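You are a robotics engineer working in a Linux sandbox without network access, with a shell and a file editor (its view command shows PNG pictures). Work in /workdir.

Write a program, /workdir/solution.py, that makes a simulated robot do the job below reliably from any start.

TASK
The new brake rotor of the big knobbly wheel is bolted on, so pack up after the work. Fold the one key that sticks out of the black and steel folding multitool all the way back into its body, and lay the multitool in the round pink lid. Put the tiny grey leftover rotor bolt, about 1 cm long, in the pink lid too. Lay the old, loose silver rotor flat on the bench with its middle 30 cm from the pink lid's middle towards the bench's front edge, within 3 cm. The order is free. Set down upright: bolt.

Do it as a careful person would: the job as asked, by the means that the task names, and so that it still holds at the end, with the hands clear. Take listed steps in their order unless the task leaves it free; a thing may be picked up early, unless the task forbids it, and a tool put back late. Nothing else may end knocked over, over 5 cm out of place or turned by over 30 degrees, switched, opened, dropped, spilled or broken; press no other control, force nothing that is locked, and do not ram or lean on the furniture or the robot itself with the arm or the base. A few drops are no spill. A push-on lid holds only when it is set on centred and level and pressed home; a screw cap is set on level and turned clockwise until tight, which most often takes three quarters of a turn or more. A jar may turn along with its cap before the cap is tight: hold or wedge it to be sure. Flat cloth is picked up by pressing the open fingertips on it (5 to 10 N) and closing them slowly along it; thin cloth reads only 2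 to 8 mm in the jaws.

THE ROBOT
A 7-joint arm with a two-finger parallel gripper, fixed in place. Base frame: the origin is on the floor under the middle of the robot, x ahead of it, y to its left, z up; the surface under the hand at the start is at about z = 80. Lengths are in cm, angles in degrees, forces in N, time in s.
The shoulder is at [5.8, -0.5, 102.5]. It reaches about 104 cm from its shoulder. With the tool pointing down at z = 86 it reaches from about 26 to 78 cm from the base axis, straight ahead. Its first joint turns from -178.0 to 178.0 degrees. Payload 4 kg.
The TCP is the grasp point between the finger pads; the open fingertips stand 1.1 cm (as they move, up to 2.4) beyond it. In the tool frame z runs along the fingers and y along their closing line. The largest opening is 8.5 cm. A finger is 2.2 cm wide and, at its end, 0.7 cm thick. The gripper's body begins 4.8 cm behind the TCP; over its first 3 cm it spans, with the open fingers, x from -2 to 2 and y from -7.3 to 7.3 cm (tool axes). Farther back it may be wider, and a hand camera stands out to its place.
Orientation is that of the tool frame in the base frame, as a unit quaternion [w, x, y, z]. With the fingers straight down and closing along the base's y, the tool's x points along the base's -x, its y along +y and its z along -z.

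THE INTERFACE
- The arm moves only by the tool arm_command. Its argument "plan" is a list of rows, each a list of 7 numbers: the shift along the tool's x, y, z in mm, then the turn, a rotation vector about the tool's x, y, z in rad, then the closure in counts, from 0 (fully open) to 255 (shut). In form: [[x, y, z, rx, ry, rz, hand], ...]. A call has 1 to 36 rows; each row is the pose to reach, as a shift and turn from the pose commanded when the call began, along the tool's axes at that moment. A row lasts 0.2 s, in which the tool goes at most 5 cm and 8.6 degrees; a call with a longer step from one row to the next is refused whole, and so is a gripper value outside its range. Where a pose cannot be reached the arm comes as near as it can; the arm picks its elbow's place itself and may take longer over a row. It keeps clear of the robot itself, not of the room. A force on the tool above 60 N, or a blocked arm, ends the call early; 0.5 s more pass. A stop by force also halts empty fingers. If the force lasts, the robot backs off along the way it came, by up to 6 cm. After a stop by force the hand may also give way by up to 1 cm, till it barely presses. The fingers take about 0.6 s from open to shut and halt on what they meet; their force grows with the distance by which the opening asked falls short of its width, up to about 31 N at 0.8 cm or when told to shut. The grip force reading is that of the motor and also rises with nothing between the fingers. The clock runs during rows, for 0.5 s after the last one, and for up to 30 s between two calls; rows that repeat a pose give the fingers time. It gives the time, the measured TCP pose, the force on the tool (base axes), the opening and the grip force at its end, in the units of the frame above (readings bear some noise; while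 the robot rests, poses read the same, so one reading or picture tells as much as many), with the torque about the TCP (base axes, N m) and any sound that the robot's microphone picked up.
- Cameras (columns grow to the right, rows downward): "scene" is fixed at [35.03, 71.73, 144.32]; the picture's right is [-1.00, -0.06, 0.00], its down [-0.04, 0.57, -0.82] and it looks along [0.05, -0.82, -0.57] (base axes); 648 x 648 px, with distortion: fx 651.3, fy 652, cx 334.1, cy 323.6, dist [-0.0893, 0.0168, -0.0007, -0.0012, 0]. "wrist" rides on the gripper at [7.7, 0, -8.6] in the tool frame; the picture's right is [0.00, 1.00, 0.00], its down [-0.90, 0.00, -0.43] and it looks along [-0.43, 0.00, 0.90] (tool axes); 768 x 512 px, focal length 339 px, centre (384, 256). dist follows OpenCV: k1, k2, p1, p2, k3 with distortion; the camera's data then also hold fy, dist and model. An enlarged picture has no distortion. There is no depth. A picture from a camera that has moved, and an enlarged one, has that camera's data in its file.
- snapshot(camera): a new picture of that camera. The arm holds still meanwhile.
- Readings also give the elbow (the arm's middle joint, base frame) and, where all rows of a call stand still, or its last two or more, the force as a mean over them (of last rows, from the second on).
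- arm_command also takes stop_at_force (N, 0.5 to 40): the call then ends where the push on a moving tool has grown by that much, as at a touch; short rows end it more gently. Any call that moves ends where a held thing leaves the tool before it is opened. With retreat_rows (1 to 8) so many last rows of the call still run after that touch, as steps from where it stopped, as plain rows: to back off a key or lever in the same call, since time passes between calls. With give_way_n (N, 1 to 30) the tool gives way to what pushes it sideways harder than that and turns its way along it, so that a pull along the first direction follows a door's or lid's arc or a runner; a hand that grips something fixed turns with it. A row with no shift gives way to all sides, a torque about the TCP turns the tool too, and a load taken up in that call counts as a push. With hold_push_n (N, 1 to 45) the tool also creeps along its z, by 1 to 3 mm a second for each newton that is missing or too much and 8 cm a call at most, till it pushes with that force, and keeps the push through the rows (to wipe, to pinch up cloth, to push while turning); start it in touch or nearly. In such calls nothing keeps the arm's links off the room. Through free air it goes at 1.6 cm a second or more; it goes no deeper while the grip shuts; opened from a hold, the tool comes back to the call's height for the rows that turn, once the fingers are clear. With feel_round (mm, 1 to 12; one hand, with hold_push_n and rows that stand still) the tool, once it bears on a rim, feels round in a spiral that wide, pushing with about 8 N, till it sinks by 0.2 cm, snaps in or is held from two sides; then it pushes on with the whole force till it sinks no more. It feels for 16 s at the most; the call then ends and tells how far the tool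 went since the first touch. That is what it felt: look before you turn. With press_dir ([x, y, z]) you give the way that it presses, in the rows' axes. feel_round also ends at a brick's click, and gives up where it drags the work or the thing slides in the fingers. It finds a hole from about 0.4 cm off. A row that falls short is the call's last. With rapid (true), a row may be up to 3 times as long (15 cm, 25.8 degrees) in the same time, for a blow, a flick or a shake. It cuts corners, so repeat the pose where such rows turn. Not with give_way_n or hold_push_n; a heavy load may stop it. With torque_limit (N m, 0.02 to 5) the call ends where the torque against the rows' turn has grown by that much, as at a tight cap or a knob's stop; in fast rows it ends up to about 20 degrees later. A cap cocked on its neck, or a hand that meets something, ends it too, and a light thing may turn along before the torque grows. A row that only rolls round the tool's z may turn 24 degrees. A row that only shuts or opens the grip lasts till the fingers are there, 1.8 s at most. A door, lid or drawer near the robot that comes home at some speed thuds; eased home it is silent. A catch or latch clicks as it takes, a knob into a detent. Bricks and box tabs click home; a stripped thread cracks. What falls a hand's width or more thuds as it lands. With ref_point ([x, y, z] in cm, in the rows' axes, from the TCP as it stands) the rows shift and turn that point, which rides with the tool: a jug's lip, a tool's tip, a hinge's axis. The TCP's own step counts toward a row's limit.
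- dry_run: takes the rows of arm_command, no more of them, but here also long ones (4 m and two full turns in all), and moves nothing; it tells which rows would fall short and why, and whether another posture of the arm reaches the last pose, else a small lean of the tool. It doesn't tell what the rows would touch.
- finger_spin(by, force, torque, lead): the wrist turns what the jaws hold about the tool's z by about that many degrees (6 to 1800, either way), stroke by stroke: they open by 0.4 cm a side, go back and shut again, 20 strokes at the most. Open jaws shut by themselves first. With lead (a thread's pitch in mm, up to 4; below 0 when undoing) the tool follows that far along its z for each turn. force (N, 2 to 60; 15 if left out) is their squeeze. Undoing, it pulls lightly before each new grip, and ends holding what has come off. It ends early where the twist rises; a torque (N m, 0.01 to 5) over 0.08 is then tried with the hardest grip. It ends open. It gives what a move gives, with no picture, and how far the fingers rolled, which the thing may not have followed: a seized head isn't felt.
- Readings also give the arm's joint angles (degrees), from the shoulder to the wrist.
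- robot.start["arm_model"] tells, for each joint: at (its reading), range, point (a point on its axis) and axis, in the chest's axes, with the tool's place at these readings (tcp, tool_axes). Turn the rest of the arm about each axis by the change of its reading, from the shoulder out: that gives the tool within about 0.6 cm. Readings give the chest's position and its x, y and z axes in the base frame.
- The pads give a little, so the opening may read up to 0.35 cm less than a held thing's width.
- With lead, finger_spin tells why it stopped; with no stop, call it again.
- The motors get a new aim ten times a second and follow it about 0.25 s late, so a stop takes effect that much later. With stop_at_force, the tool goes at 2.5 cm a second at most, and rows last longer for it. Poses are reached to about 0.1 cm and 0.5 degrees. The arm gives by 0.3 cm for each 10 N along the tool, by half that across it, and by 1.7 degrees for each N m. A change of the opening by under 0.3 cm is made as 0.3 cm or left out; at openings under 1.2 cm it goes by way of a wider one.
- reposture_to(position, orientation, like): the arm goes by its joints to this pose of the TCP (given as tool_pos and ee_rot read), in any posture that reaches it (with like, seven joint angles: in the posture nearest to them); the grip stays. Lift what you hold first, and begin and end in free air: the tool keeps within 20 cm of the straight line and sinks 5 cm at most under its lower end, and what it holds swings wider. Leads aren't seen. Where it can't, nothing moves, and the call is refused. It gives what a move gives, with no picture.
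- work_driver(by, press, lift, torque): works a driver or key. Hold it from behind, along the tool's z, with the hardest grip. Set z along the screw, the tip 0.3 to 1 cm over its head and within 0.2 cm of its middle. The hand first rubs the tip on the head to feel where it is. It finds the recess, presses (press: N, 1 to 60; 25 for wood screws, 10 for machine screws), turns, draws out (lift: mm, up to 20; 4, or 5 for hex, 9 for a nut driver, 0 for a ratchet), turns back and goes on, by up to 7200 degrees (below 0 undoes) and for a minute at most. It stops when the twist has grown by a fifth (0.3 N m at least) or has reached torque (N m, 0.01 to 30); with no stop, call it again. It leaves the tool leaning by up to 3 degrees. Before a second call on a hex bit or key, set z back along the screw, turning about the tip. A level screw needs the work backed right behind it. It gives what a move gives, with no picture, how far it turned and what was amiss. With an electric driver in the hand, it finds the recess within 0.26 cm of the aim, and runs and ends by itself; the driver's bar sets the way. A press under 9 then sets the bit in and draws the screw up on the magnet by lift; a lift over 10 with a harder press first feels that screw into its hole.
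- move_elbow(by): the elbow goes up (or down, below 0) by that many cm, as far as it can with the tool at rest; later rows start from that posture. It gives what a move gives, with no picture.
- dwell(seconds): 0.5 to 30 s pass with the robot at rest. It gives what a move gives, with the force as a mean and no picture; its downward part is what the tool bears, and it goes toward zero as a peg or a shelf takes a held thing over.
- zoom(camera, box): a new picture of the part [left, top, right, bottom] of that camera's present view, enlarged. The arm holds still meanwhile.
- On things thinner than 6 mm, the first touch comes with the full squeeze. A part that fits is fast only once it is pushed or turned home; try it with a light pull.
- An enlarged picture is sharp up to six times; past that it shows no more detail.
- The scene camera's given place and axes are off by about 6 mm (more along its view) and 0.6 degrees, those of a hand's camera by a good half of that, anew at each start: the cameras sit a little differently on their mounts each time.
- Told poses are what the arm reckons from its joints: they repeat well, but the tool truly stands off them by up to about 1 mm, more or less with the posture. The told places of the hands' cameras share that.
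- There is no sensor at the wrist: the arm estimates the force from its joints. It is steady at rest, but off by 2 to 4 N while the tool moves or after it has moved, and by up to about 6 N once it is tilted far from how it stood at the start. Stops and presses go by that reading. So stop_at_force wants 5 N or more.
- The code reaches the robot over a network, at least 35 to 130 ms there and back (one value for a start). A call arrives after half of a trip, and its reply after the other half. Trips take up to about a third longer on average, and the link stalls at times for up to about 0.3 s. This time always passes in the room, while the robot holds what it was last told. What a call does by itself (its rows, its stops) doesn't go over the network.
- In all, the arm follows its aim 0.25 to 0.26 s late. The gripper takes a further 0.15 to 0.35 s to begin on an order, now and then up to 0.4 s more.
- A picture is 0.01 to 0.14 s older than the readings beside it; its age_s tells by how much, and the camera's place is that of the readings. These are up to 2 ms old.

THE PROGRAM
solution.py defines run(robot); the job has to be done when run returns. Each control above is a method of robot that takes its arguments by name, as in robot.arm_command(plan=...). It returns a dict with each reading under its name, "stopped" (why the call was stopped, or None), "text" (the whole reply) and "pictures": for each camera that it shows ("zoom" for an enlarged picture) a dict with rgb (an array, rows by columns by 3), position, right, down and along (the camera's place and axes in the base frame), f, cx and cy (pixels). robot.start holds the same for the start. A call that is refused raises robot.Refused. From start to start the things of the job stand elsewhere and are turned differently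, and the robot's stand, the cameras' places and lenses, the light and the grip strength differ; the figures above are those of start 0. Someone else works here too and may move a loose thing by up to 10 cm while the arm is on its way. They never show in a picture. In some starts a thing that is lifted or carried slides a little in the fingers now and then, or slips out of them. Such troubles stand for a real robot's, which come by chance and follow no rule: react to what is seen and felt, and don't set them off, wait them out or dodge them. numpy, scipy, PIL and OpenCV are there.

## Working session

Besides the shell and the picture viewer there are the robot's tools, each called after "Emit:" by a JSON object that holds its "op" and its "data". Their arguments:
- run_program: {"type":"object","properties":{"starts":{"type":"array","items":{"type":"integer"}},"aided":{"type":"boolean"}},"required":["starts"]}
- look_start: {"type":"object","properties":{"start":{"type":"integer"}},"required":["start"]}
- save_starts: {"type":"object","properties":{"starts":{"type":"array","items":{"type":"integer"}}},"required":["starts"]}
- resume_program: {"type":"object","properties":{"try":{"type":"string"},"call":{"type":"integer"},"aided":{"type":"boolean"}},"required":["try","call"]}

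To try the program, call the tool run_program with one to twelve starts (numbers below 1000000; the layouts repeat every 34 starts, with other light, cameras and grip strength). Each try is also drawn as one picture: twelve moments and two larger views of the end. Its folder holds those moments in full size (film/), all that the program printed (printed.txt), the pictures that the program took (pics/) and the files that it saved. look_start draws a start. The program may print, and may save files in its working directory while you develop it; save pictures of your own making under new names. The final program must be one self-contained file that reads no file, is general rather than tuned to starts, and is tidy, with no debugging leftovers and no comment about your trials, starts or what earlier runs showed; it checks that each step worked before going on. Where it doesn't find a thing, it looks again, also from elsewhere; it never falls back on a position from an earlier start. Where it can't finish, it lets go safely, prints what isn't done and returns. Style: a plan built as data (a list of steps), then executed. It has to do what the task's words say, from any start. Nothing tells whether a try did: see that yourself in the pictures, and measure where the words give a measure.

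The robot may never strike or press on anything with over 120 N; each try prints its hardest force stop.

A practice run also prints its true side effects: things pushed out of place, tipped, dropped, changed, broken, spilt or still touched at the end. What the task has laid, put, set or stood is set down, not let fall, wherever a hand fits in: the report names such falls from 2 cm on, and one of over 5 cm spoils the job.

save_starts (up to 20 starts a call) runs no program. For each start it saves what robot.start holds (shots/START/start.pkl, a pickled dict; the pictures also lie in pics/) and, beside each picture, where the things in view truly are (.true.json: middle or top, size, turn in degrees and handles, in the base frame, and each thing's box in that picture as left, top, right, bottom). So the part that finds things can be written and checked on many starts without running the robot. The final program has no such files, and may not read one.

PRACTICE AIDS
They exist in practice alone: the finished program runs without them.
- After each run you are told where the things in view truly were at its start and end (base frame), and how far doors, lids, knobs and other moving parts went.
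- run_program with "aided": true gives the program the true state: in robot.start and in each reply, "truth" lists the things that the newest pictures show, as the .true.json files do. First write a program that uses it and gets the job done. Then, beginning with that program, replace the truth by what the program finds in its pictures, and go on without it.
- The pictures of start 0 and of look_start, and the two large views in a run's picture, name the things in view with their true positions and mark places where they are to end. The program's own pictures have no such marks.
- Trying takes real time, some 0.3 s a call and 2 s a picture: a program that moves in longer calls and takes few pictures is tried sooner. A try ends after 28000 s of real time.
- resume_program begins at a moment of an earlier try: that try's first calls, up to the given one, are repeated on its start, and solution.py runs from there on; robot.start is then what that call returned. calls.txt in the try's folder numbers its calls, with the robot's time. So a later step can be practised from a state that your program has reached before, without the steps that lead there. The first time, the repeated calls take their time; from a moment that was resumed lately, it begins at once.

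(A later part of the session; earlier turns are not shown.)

```bash
cd /workdir && sed -n 330,640p solution.py
```

```text
    ring = radius * np.column_stack([np.cos(angles), np.sin(angles)])
    return (np.reshape(corners, (-1, 1, 2)) + ring).reshape(-1, 2)


def prism(section, axis, low, high):
    """The corners of a solid with this section, from low to high along an axis."""
    return np.vstack([np.insert(section, axis, end, axis=1) for end in (low, high)])


def outline_step(image, pixels, reach):
    """By how much the image is higher just inside than just outside the hull of these pixels."""
    hull = cv2.convexHull(pixels.astype(np.float32))[:, 0]
    sides = np.roll(hull, -1, 0) - hull
    ends = np.cumsum(np.linalg.norm(sides, axis=1))
    along = (np.arange(160) + 0.5) / 160 * ends[-1]
    index = np.searchsorted(ends, along)
    forward = sides[index] / np.linalg.norm(sides[index], axis=1, keepdims=True)
    points = hull[index] + sides[index] - forward * (ends[index] - along)[:, None]
    outward = reach * forward[:, ::-1] * [1, -1]
    inner, outer = (map_coordinates(image, (points + sign * outward).T[::-1], order=1, mode="nearest")
                    for sign in (-1, 1))
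    return float(np.mean(inner - outer))


def fit_outline(image, parts, guesses, steps, scales):
    """The pose at which the outlines of parts(pose) follow the image best, and how well they do."""
    for scale in scales:
        soft = blur(image, scale)

        def cost(pose):
            return -np.mean([outline_step(soft, part, 1.5 * scale) for part in parts(pose)])

        first = min(np.array(guesses, float), key=cost)
        simplex = first + np.vstack([np.zeros(len(steps)), np.diag(steps)]) * scale / scales[0]
        best = minimize(cost, first, method="Nelder-Mead", options={"initial_simplex": simplex, "xatol": 0.01})
        guesses = [best.x]
    return best.x, -best.fun


def channels(rgb):
    return np.moveaxis(blur(rgb, 0.8) + 5, 2, 0)


def woodiness(rgb):
    """Near 1 where a picture shows lit wood, near 0 where it shows something grey or dark."""
    red, _, blue = channels(rgb)
    return np.min([warmth / np.percentile(warmth, 80) for warmth in (red - blue, np.log(red / blue))], axis=0)


def greyness(rgb):
    """Near 1 on steel and black, near 0 on the wood and the pink, in light or shade."""
    red, green, blue = channels(rgb)
    tint = np.log(red / np.minimum(green, blue))
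    return np.clip(1 - tint / np.median(tint[tint >= 0.6 * np.percentile(tint, 80)]), 0, 1)


def pinkness(rgb):
    red, green, blue = channels(rgb)
    return np.clip(np.log(red * blue / green ** 2) / 0.7, 0, 1)


def fit_mount(pictures):
    """The camera's shift and roll on its mount, from where the open fingers hide the wood."""
    wood = np.max([woodiness(picture["rgb"]) for picture in pictures], axis=0)
    fine, corner = 4, np.array([190, 250])
    window = cv2.resize(wood[corner[1]:420, corner[0]:-corner[0]], None, fx=fine, fy=fine)
    _, blobs, stats, _ = cv2.connectedComponentsWithStats((window < 0.55).astype(np.uint8))
    fingers = 1 + np.argsort(stats[1:, cv2.CC_STAT_AREA])[-2:]
    hand = corner + (np.argwhere(np.isin(blobs, fingers))[:, ::-1] + 0.5) / fine - 0.5
    right, down, along = (turn_about(way(90), -CAMERA_PITCH) @ turn_about(UP, 90)).T
    in_tool = dict(pictures[0], position=CAMERA_IN_TOOL, right=right, down=down, along=along)
    corners = [(side * (HALF_PAD - PAD_CORNER), tip_reach(FULL_OPEN) - PAD_CORNER) for side in (-1, 1)]
    pads = prism(rounded(corners, PAD_CORNER), 1, -FULL_OPEN / 2, FULL_OPEN / 2)

    def tops_and_inner_edges(pixels):
        left, right = pixels[pixels[:, 0] < in_tool["cx"]], pixels[pixels[:, 0] > in_tool["cx"]]
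        return np.array([left[:, 1].min(), right[:, 1].min(), left[:, 0].max(), right[:, 0].min()])

    seen = tops_and_inner_edges(hand)
    return least_squares(lambda mount: tops_and_inner_edges(View(in_tool, mount).project(pads)) - seen, np.zeros(4)).x


# ---------------------------------------------------------------- finding things

# A thing shows as a ring of its mark (inside) with a ring free of it (outside), by at least some contrast.
Thing = namedtuple("Thing", "name mark height inside outside contrast distance")
LID = Thing("lid", pinkness, LID_RIM, (0, 9.0), (11.0, 13.0), 0.5, 32)
MULTITOOL = Thing("multitool", greyness, 1.0, (0, 2.2), (4.6, 6.0), 0.25, 21)
BOLT = Thing("bolt", greyness, 0.7, (0, 0.45), (0.9, 1.4), 0.2, 20)
ROTOR = Thing("rotor", greyness, ROTOR_THICKNESS, (6.4, 7.8), (8.4, 9.6), 0.25, 28)

# The heading is that of the multitool's nose or of a lying bolt's head.
Sighting = namedtuple("Sighting", "place heading key_out tilt", defaults=(0.0, False, UPRIGHT))


def fit_front_edge(views, middle):
    """The direction into the bench and the distance of its front edge from the base axis."""
    points = grid(middle, 60, 0.4)
    places = np.vstack([points[view.shows(points)] for view in views])
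    grey = np.concatenate([view.sample(greyness(view.rgb), points)[view.shows(points)] for view in views])
    depths = np.arange(10, 60, 0.25)

    def steps(angle):
        """How much less grey it is behind each line than before it, times how much of the line is seen."""
        counts, sums = (np.convolve(np.histogram(places @ way(angle), depths, weights=weights)[0], np.ones(6), "valid")
                        for weights in (None, grey))
        means = sums / np.maximum(counts, 1)
        return (means[:-6] - means[6:]) * np.minimum(counts[:-6], counts[6:])

    angle = bearing(middle)
    for span, count in ((90, 91), (2, 21)):
        angle = max(angle + np.linspace(-span, span, count), key=lambda trial: steps(trial).max())
    return way(angle), depths[6 + steps(angle).argmax()]


def ring_mean(marks, seen, ring):
    """The mean mark in a ring round each point, where most of the ring is seen."""
    share, total = (cv2.filter2D(layer, -1, ring / ring.sum(), borderType=cv2.BORDER_CONSTANT)
                    for layer in (seen, marks))
    return total / np.where(share > 0.5, share, np.nan)


def spot(thing, views, points, on_bench):
    """The points of a grid at which the views suggest the thing, the likeliest first."""
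    step = points[0, 1, 0] - points[0, 0, 0]
    radii = np.linalg.norm(grid((0, 0), thing.outside[1], step)[..., :2], axis=2)
    best = np.full(on_bench.shape, -1.0)
    for view in views:
        seen = (view.shows(points) & on_bench).astype(np.float32)
        marks = seen * view.sample(thing.mark(view.rgb), points)
        inside, outside = (ring_mean(marks, seen, (low <= radii) & (radii <= high))
                           for low, high in (thing.inside, thing.outside))
        best = np.fmax(best, np.where(inside - outside > thing.contrast, inside - 2 * outside, np.nan))
    peaks = (best == cv2.dilate(best, np.ones(radii.shape))) & (best > -1)
    return [at_height(point, 0) for point in points[peaks][np.argsort(-best[peaks])]]


def measure_disc(view, thing, radius, near):
    """The middle of the lid or the rotor, if its round outline shows there."""
    disc = prism(rounded([0, 0], radius), 2, 0, thing.height)
    pose, quality = fit_outline(thing.mark(view.rgb), lambda pose: [view.project(disc + at_height(pose, 0))],
                                [near[:2]], [0.5, 0.5], (4, 1.5))
    return Sighting(at_height(pose, 0)) if quality > 0.4 else None


def on_multitool(sighting, local):
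    """Points given towards the multitool's nose, to its left and up, in the base frame."""
    return sighting.place + local @ turn_about(UP, sighting.heading).T


def on_key(angle, radius):
    """The point so far along the key, which is open by this angle, in the multitool's frame."""
    return PIVOT + radius * turn_about(way(90), angle) @ way(180)


def tool_body(radius, width):
    return prism(rounded([(-PIVOT[0], PIVOT[2]), (PIVOT[0], PIVOT[2])], radius), 1, -width / 2, width / 2)


def turned_round(tool):
    return tool._replace(heading=tool.heading + 180)


def measure_multitool(view, near, nose):
    """The body's pose, if it shows there; its nose is as expected unless an empty slot tells otherwise."""
    grey = greyness(view.rgb)
    body = tool_body(0.55, TOOL_WIDTH)

    def posed(pose):
        return Sighting(np.append(pose[:2], near[2]), pose[2])

    guesses = [(*(near + shift * way(angle))[:2], angle) for angle in range(0, 180, 15) for shift in (-1, 0, 1)]
    pose, quality = fit_outline(grey, lambda pose: [view.project(on_multitool(posed(pose), body))],
                                guesses, [0.4, 0.4, 8], (5, 2.5, 1.2))
    slot = np.array([[on_key(0, radius) for radius in np.linspace(1.5, 4.5, 20)]])
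    tool = posed([*pose[:2], wrap(pose[2], nose - 90, 180)])
    own, opposite = (view.sample(grey, on_multitool(end, slot)).mean() for end in (tool, turned_round(tool)))
    if quality < 0.22:
        return None
    if opposite < 0.6 * own:
        return turned_round(tool)._replace(key_out=True)
    return tool._replace(key_out=own < 0.6 * opposite)


def measure_key(view, tool):
    """The multitool and how far its key is open, from the side; 0 if no key stands clear of the body."""
    grey = greyness(view.rgb)
    body = view.project(on_multitool(tool, tool_body(0.9, TOOL_WIDTH + 0.5)))
    grey = blur(cv2.fillConvexPoly(grey, cv2.convexHull(body.astype(np.int32)), 0), 1.0)
    ball = rounded([0, 0], view.f * KEY_WIDTH / 2 / np.linalg.norm(tool.place - view.position))

    def quality(trial):
        ends = np.array([on_key(trial[1], radius) for radius in (2.0, KEY_LENGTH)])
        return outline_step(grey, (view.project(on_multitool(trial[0], ends))[:, None] + ball).reshape(-1, 2), 2.5)

    best = max(product([tool] if tool.key_out else [tool, turned_round(tool)], range(30, 181)), key=quality)
    return best if tool.key_out or quality(best) > 0.12 else (tool, 0)


def bolt_surface():
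    """Points on the bolt, from the middle of its head, and the normals there."""
    sides = np.diff(BOLT_PROFILE, axis=0)
    points = BOLT_PROFILE[:-1] + np.linspace(0, 1, 50)[:, None, None] * sides - HEAD_HEIGHTS[UPRIGHT] * UP
    normals = np.broadcast_to(np.cross(way(90), sides) / np.linalg.norm(sides, axis=1, keepdims=True), points.shape)
    turns = [turn_about(UP, angle) for angle in range(0, 360, 2)]
    return [np.vstack([part.reshape(-1, 3) @ turn for turn in turns]) for part in (points, normals)]


def head_of(bolt):
    """The middle of the bolt's head."""
    return bolt.place + HEAD_HEIGHTS[bolt.tilt] * UP


def measure_bolt(view, near):
    """The bolt in an enlarged view, however it rests; it looks the greyer, the less it mirrors the ground."""
    grey = cv2.pyrDown(greyness(view.rgb).astype(np.float32))
    surface = bolt_surface()
    recess = (np.linalg.norm(surface[0][:, :2], axis=1) < RECESS_RADIUS) & (surface[0][:, 2] > 0)
    sight = (near - view.position) / np.linalg.norm(near - view.position)
    half = int(0.6 * view.f / np.linalg.norm(near - view.position))

    def match(bolt):
        axes = turn_about(UP, bolt.heading) @ turn_about(way(90), bolt.tilt)
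        points, normals = (part @ axes.T for part in surface)
        mirrored = sight[2] - 2 * (normals @ sight) * normals[:, 2]
        middle = view.project(head_of(bolt))
        far_first = np.argsort(-points @ sight)
        column, row = np.round((view.project(head_of(bolt) + points[far_first]) - middle) / 2 + half).astype(int).T
        picture = np.zeros((2 * half + 1, 2 * half + 1))
        picture[row, column] = np.where(recess, 1, 0.55 + 0.45 * mirrored)[far_first]
        _, likeness, _, corner = cv2.minMaxLoc(cv2.matchTemplate(grey, blur(picture, 1), cv2.TM_CCOEFF_NORMED))
        head = view.locate(2.0 * (np.array(corner) + half), head_of(bolt)[2] - BENCH_Z)
        contrast = likeness * grey[corner[1]:, corner[0]:][:len(picture), :len(picture)].std() / picture.std()
        return likeness * min(1, 2 * contrast), bolt._replace(place=np.append(head[:2], near[2]))

    def best(bolts):
        return max(map(match, bolts), key=lambda found: found[0])

    # A bolt on its head has the outline of one that lies with its head to the camera, and is handled alike.
    likeness, bolt = best([Sighting(near)] + [Sighting(near, angle, tilt=LYING) for angle in range(0, 360, 15)])
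    turns = np.arange(-10, 11, 2) if bolt.tilt == LYING else [0]
    likeness, bolt = best([bolt._replace(heading=bolt.heading + turn) for turn in turns])
    return bolt if likeness > 0.8 else None


# ---------------------------------------------------------------- the job

class Job:
    """What is known of the bench, and the looks and moves that the plan is made of."""

    def __init__(self, robot):
        self.robot = robot
        self.arm = Arm(robot)
        self.mount = np.zeros(4)
        self.inward = self.edge = None
        self.likely = {}
        self.last_seen = {}
        self.sightings = {}
        self.failed_headings = []
        self.key_pressed = False
        self.acts = 0

    # ---- looking

    def snapshot(self):
        return self.robot.snapshot(camera="wrist")["pictures"]["wrist"]

    def enlarge(self, view, point):
        """A sixfold enlargement of the present view round a point."""
        half = view.size / 12
        middle = np.clip(view.project(point), half, view.size - half)
        box = [int(edge) for edge in (*(middle - half), *(middle + half))]
        return View(self.robot.zoom(camera="wrist", box=box)["pictures"]["zoom"], self.mount)

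    def depth(self, points):
        """How far behind the bench's front edge the points lie."""
        return points @ self.inward - self.edge

    def in_lid(self, place):
        return LID in self.last_seen and gap(place, self.last_seen[LID]) < LID_RADIUS

    def on_ground(self, place):
        return at_height(place, LID_FLOOR if self.in_lid(place) else 0)

    def look_round(self, shift=0):
        """Pictures the bench from above, for the camera's mount, the front edge and where things may be."""
        arm = self.arm
        arm.grip(FULL_OPEN)
        arm.stand_up()
        if self.inward is None:
            self.inward, _ = fit_front_edge([View(self.snapshot(), self.mount)], arm.pos)
        angles = bearing(self.inward) + shift + np.arange(-44, 40, 20)
        pictures = []
        for angle in angles if arm.outward(arm.pos) < angles.mean() else angles[::-1]:
            arm.travel(at_height(arm.shoulder + 48 * way(angle), 33), angle - 90)
            pictures.append(self.snapshot())
        self.mount = fit_mount(pictures)
        views = [View(picture, self.mount) for picture in pictures]
        self.inward, self.edge = fit_front_edge(views, 50 * self.inward)
        for thing in (LID, MULTITOOL, BOLT, ROTOR):
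            self.likely[thing] = self.leads(thing, views, (self.edge + 25) * self.inward, 65)

    def leads(self, thing, views, middle, half):
        """Where these views suggest the thing, in the part of the bench that is clear of the wheel."""
        points = grid(middle, half, min(0.3, thing.inside[1] / 4), thing.height)
        return [self.on_ground(place) for place in spot(thing, views, points, self.depth(points) > 0.5)
                if self.in_lid(place) or (self.depth(place) < FREE_DEPTH + thing.inside[1]
                                          and gap(place, self.arm.shoulder) < FREE_RADIUS + thing.inside[1])]

    def look_at(self, place, distance, lean, aside=0.0):
        """A view of a place from this far away, with the hand leaning so or as it has to; None if out of reach."""
```

```bash
cd /workdir && sed -n 640,966p solution.py
```

```text
        """A view of a place from this far away, with the hand leaning so or as it has to; None if out of reach."""
        arm = self.arm
        for twist, lean in product((0, -45, -90, -135), (lean, LEAN, LEAN + 10)):
            heading = arm.easy_heading(place) + twist
            axes = hand_axes(heading, lean)
            camera = place - distance * hand_axes(heading, lean + AIM_PITCH)[:, 2] + aside * axes[:, 1]
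            if arm.reaches(camera - axes @ CAMERA_IN_TOOL, axes):
                arm.travel(camera - axes @ CAMERA_IN_TOOL, heading, lean)
                arm.grip(FULL_OPEN)
                return View(self.snapshot(), self.mount)
        return None

    def close_view(self, thing, place):
        return self.look_at(place + thing.height * UP, thing.distance, 0 if thing is MULTITOOL else LEAN)

    def measure(self, thing, view, near):
        if thing is BOLT:
            return measure_bolt(self.enlarge(view, near + thing.height * UP), near)
        if thing is MULTITOOL:
            return measure_multitool(view, near, self.arm.easy_heading(near) + 180)
        return measure_disc(view, thing, LID_RADIUS if thing is LID else ROTOR_RADIUS, near)

    def inspect(self, thing, place):
        """Measures the thing from close by, if it is at or near this place."""
        view = self.close_view(thing, place)
        leads = self.leads(thing, [view], place, 12 + thing.outside[1]) if view else []
        for lead in sorted(leads[:4], key=lambda lead: gap(lead, place) > 2):
            if gap(lead, place) > 2:
                view, place = self.close_view(thing, lead), lead
            seen = view and self.measure(thing, view, lead)
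            if seen:
                return seen
        return None

    def search(self, thing):
        """The places to try, in turn: the last known one, then those that ever new looks round suggest."""
        yield from [self.last_seen[thing]] if thing in self.last_seen else self.likely.get(thing, [])[:2]
        for shift in (0, -10, 7):
            self.look_round(shift)
            yield from self.likely[thing][:5]

    def find(self, thing):
        for place in self.search(thing):
            seen = self.inspect(thing, place)
            if seen:
                self.sightings[thing], self.last_seen[thing] = seen, seen.place
                return seen
        raise Lost(f"the {thing.name} is nowhere to be seen")

    # ---- handling

    def carry(self, thing, point, goal, heading, lean, drift=0.0):
        """Lifts what is held, brings this point of it to the goal, and sets it down by feel."""
        arm = self.arm
        in_hand = arm.axes.T @ (point - arm.pos)
        axes = hand_axes(heading, lean)
        pos = goal - axes @ in_hand
        try:
            arm.rise(CARRY, step=0.4)
            arm.travel(np.append(pos[:2], arm.pos[2]), heading, arm.lean, step=1.2)
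            arm.move(pos + CARRY * UP, axes)
            arm.move(pos + 0.7 * (UP - drift), axes, step=0.3, stop_at_force=9)
            arm.touch(arm.pos[2] - pos[2], drift)
        finally:
            self.last_seen[thing] = self.on_ground(arm.pos + arm.axes @ in_hand)
        arm.release()
        arm.rise(1.5, step=0.3)
        arm.rise(7)

    def let_go(self):
        """Sets down whatever is held and takes the hand away from it."""
        arm = self.arm
        with suppress(Trouble):
            if arm.held is not None:
                arm.touch(min(CARRY, arm.pos[2] - BENCH_Z - tip_reach(arm.opening)))
        arm.release()
        arm.stand_up()

    def clear_spot(self, near, apart_from):
        """A place near this one that is easy to reach, and well away from the edge and these things."""
        others = [(place, 11 + thing.inside[1]) for thing in apart_from
                  for place in ([self.last_seen[thing]] if thing in self.last_seen else self.likely[thing][:1])]
        spots = [at_height(self.arm.shoulder + radius * way(bearing(self.inward) + angle), 0)
                 for radius in EASY_RADIUS + np.array([-3, 0, 3]) for angle in range(-21, 22, 3)]

        def cost(place):
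            lacks = [14 - self.depth(place)] + [room - gap(place, other) for other, room in others]
            return gap(place, near) + 50 * max(0, *lacks)

        return min(spots, key=cost)

    def in_the_lid(self, aside):
        """A place on the lid's floor, so far to the left of its middle as the arm sees it."""
        lid = self.last_seen[LID]
        return self.on_ground(lid + aside * way(self.arm.easy_heading(lid) + 90))

    # ---- the multitool

    def take_multitool(self, tool, leans):
        """Takes the body across, with the first of these leans away from the robot that reaches it."""
        arm = self.arm
        heading = arm.either_way(tool.place, tool.heading)
        away = 1 if way(heading) @ (tool.place - arm.shoulder) > 0 else -1
        _, lean = arm.first_reached(tool.place + 2 * UP, [(heading, away * lean) for lean in leans])
        corner = tool.place + (1 if lean < 0 else -1) * way(heading) + 0.2 * UP
        pos = tcp_for_corner(corner, hand_axes(heading, lean), TOOL_WIDTH)
        arm.reach_down(pos, heading, lean, 5.6, slack=2 * LID_RIM)
        arm.take(3.5, 4.4)
        return heading, lean

    def key_is_folded(self, tool):
        return self.key_pressed and not tool.key_out

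    def fold_key(self, tool):
        """Does what is due next: lay the multitool handy, swing its key over, or press the key home."""
        self.key_pressed = False
        place = self.clear_spot(tool.place, (LID, BOLT, ROTOR))
        nose = self.arm.easy_heading(place) + 180
        angle = None
        if gap(place, tool.place) < 3 and abs(wrap(tool.heading - nose)) < 15:
            tool, angle = measure_key(self.look_at(on_multitool(tool, PIVOT), 20, 0, aside=12), tool)
        if angle is None or abs(wrap(tool.heading - nose)) > 15:
            heading, lean = self.take_multitool(tool, (0, LEAN))
            self.carry(MULTITOOL, tool.place, place, heading + nose - tool.heading, lean)
        elif angle > 68:
            self.swing_key(tool, angle)
        else:
            self.press_key(tool, angle)

    def swing_key(self, tool, angle):
        """Pinches the key and turns it about its hinge, while the bench bears the body."""
        arm = self.arm
        axes = hand_axes(tool.heading + 180, LEAN)
        hinge = on_multitool(tool, PIVOT)
        pos = on_multitool(tool, on_key(angle, KEY_LENGTH - 0.9)) - (tip_reach(KEY_WIDTH) - 1.0) * axes[:, 2]
        arm.reach_down(pos, tool.heading + 180, LEAN, 2.0)
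        arm.take(0.15, 0.8)
        turns = [turn_about(axes[:, 1], share * min(2 * LEAN, angle - 50)) for share in np.linspace(0.1, 1, 10)]
        arm.follow([(hinge + 0.2 * UP + turn @ (pos - hinge), turn @ axes) for turn in turns])
        arm.release()
        arm.rise(5)

    def press_key(self, tool, angle):
        """Follows the key's tip down with shut fingers, presses its shaft home, and feels whether it ends level."""
        arm = self.arm
        axes = hand_axes(tool.heading + 180)
        above = (tip_reach(0) + KEY_WIDTH / 2) * UP
        arc = [on_multitool(tool, on_key(opened, KEY_LENGTH)) + above for opened in np.linspace(max(angle, 56), 14, 14)]
        home = on_multitool(tool, on_key(0, KEY_LENGTH - 1.3) - [0.0, 0.25, 0.0]) + above
        arm.reach_down(arc[0] + 0.5 * UP, tool.heading + 180, 0, 0, height=2.5)
        arm.follow([(pos, axes) for pos in arc], stop_at_force=20)
        arm.rise(0.4)
        arm.move(np.append(home[:2], arm.pos[2]), axes, step=0.5)
        self.key_pressed = abs(arm.touch(arm.pos[2] - home[2])) < 0.2
        arm.rise(6)

    def lies_in_lid(self, tool):
        return gap(tool.place, self.last_seen[LID]) < 4

    def lay_multitool_in_lid(self, tool):
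        """Comes down on a slant, so that the light lid is never nudged into the clutter behind it."""
        goal = self.in_the_lid(2.6)
        _, lean = self.take_multitool(tool, [LEAN])
        heading = self.arm.easy_heading(goal) - 180 * (lean < 0)
        self.carry(MULTITOOL, tool.place, goal, heading, lean, drift=-0.5 * self.inward)

    # ---- the bolt

    def stands_in_lid(self, bolt):
        return bolt.tilt == UPRIGHT and gap(bolt.place, self.last_seen[LID]) < 5.5

    def room_at(self, points):
        """The least level distance of these points from the lid's rim and the multitool."""
        from_middle = np.linalg.norm((points - self.last_seen[LID])[..., :2], axis=-1)
        room = np.abs(from_middle - LID_RADIUS + LID_WALL / 2).min() - LID_WALL / 2
        if MULTITOOL in self.sightings:
            tool = self.sightings[MULTITOOL]
            local = np.abs((points - tool.place) @ turn_about(UP, tool.heading))[..., :2]
            room = min(room, (local - [TOOL_LENGTH / 2, TOOL_WIDTH / 2]).max(axis=-1).min())
        return room

    def move_bolt(self, bolt):
        """Does what is due next: fetch the bolt from an awkward place, stand it up, or carry it into the lid."""
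        arm = self.arm
        twist = wrap(bolt.heading + 180 - arm.outward(bolt.place), LEAST_TWIST)
        handy = -290 < twist < 0 and gap(bolt.place, arm.shoulder) < 64 and not self.in_lid(bolt.place)
        if self.room_at(bolt.place) < 3 or (bolt.tilt != UPRIGHT and not handy):
            self.fetch_bolt(bolt)
        elif bolt.tilt != UPRIGHT:
            self.tip_bolt_up(bolt)
        else:
            self.stand_bolt_in_lid(bolt)

    def pinch_off_ground(self, corner, heading, lean):
        """Feels for the ground with the pads' lowest corners astride the bolt, and pinches it."""
        arm = self.arm
        pos = tcp_for_corner(corner + 0.6 * UP, hand_axes(heading, lean), BOLT_OPENING)
        arm.reach_down(pos, heading, lean, BOLT_OPENING)
        if arm.touch(0.6) > 0.35:
            raise Trouble("something is in the way of the fingers")
        arm.rise(0.08)
        arm.take(0.3, 1.3)

    def pinches(self, bolt):
        """Each pinch that has reach and room, after its cost: across the head is best, by both ends will do."""
        arm = self.arm
        lying = bolt.tilt == LYING
        span = BOLT_OPENING / 2 + FINGER_THICKNESS
        jaws = np.array(list(product(np.linspace(-HALF_PAD, HALF_PAD, 6), np.linspace(-span, span, 8),
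                                     tip_reach(BOLT_OPENING) - np.linspace(0, 1.6, 5))))
        for heading, (lean, inset) in product(arm.outward(bolt.place) + np.arange(-290, -65, 5), BOLT_PINCHES):
            axes = hand_axes(heading, lean)
            to_middle = -0.3 * lying * (way(bolt.heading) @ axes[:, 1]) * axes[:, 1]
            corner = bolt.place + to_middle + inset * way(heading)
            pos = tcp_for_corner(corner, axes, BOLT_OPENING)
            points = pos + jaws @ axes.T
            room = self.room_at(points[points[:, 2] < BENCH_Z + LID_RIM + 0.2])
            if room > -0.1 and arm.reaches(pos, axes):
                askew = lying * abs(wrap(heading - bolt.heading, -90, 180))
                failures = sum(abs(wrap(heading - failed)) < 12 for failed in self.failed_headings)
                cost = min(askew, 120 - askew - 2 * lean) + 150 * max(0, 0.45 - room) + 25 * failures
                yield cost, corner, heading, lean

    def fetch_bolt(self, bolt):
        """Takes the bolt as it is and puts it down where there is room, turned so that it can be stood up."""
        best = min(self.pinches(bolt), key=lambda pinch: pinch[0], default=None)
        if best is None:
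            raise Trouble("there is no room for the fingers")
        _, corner, heading, lean = best
        self.failed_headings.append(heading)
        self.pinch_off_ground(corner, heading, lean)
        self.failed_headings.clear()
        place = self.clear_spot(bolt.place, (LID, MULTITOOL, ROTOR))
        self.carry(BOLT, bolt.place, place, self.arm.outward(place) - 235, lean)

    def tip_bolt_up(self, bolt):
        """Pinches the head in a corner of the pads and lays the hand over till the bolt is upright."""
        lean = 5
        self.pinch_off_ground(bolt.place + (2 * HALF_PAD - 0.5) * way(bolt.heading), bolt.heading + 180, lean)
        place = self.clear_spot(bolt.place, (LID, MULTITOOL, ROTOR))
        self.carry(BOLT, head_of(bolt), head_of(Sighting(place)), self.arm.outward(place) - 110, lean - LYING)

    def stand_bolt_in_lid(self, bolt):
        arm = self.arm
        headings = arm.easy_heading(bolt.place) - np.arange(0, 180, 45)
        heading, lean = arm.first_reached(bolt.place + 2 * UP, product(headings, [LEAN]))
        axes = hand_axes(heading, lean)
        corner = head_of(bolt) + axes @ [0.8, 0.0, 0.4]
        arm.reach_down(tcp_for_corner(corner, axes, HEAD_WIDTH), heading, lean, 2.4)
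        arm.take(0.7, 1.1)
        goal = self.in_the_lid(-3.6)
        self.carry(BOLT, bolt.place, goal, arm.easy_heading(goal), lean)

    # ---- the rotor

    def rotor_goal(self):
        return at_height(self.last_seen[LID] - ROTOR_FROM_LID * self.inward, 0)

    def lies_before_lid(self, rotor):
        return gap(rotor.place, self.rotor_goal()) < 1.5

    def lay_rotor(self, rotor):
        """The rotor is too thin to pinch safely, so both fingertips slide it over, skimming the bench."""
        arm = self.arm
        goal = self.rotor_goal()
        angle = bearing(goal - rotor.place)
        heading = wrap(angle, arm.outward((goal + rotor.place) / 2) - 215, 180)
        lean = -LEAN * np.sign(way(heading) @ way(angle))
        axes = hand_axes(heading, lean)
        behind = np.sqrt(ROTOR_RADIUS ** 2 - (FULL_OPEN / 2) ** 2) * way(angle)
        start, end = (tcp_for_corner(place - behind, axes, FULL_OPEN) for place in (rotor.place, goal))
        arm.reach_down(start - 1.2 * way(angle) + 0.6 * UP, heading, lean, FULL_OPEN)
        arm.touch(0.6)
        self.last_seen[ROTOR] = goal
        arm.move(end, axes, step=2.0, hold_push_n=5, press_dir=list(map(float, -axes[2])), stop_at_force=20)
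        arm.move(arm.pos + UP - way(angle))
        arm.rise(6)


# ---------------------------------------------------------------- the plan

# A step looks at its things, the last of which it is about, and acts until its goal is seen to hold.
Step = namedtuple("Step", "goal things holds act tries")
PLAN = [
    Step("the key is folded into the multitool", [MULTITOOL], Job.key_is_folded, Job.fold_key, 12),
    Step("the multitool lies in the lid", [LID, MULTITOOL], Job.lies_in_lid, Job.lay_multitool_in_lid, 6),
    Step("the bolt stands in the lid", [LID, BOLT], Job.stands_in_lid, Job.move_bolt, 16),
    Step("the rotor lies 30 cm in front of the lid", [LID, ROTOR], Job.lies_before_lid, Job.lay_rotor, 6),
]
ROUNDS = 4


def carry_out(job, step):
    """Works on a step; returns whether its goal holds in the end."""
    for tries_left in range(step.tries, -1, -1):
        try:
            seen = [job.find(thing) for thing in step.things][-1]
            if step.holds(job, seen):
                return True
            if tries_left:
                job.acts += 1
                step.act(job, seen)
        except (Trouble, job.robot.Refused) as trouble:
            print(f"Working on '{step.goal}': {trouble}.")
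            job.let_go()
            if isinstance(trouble, Lost):
                break
    return False


def work_through(job):
    """Repeats the plan till a round finds nothing to do, as a step may get undone; returns the steps left over."""
    for _ in range(ROUNDS):
        job.acts = 0
        for index, step in enumerate(PLAN):
            if not carry_out(job, step):
                return PLAN[index:]
        if not job.acts:
            break
    return []


def run(robot):
    job = Job(robot)
    left_over = [step.goal for step in work_through(job)]
    job.arm.stand_up()
    print(f"Not done, or not seen to hold: {'; '.join(left_over)}." if left_over else "All done.")
```

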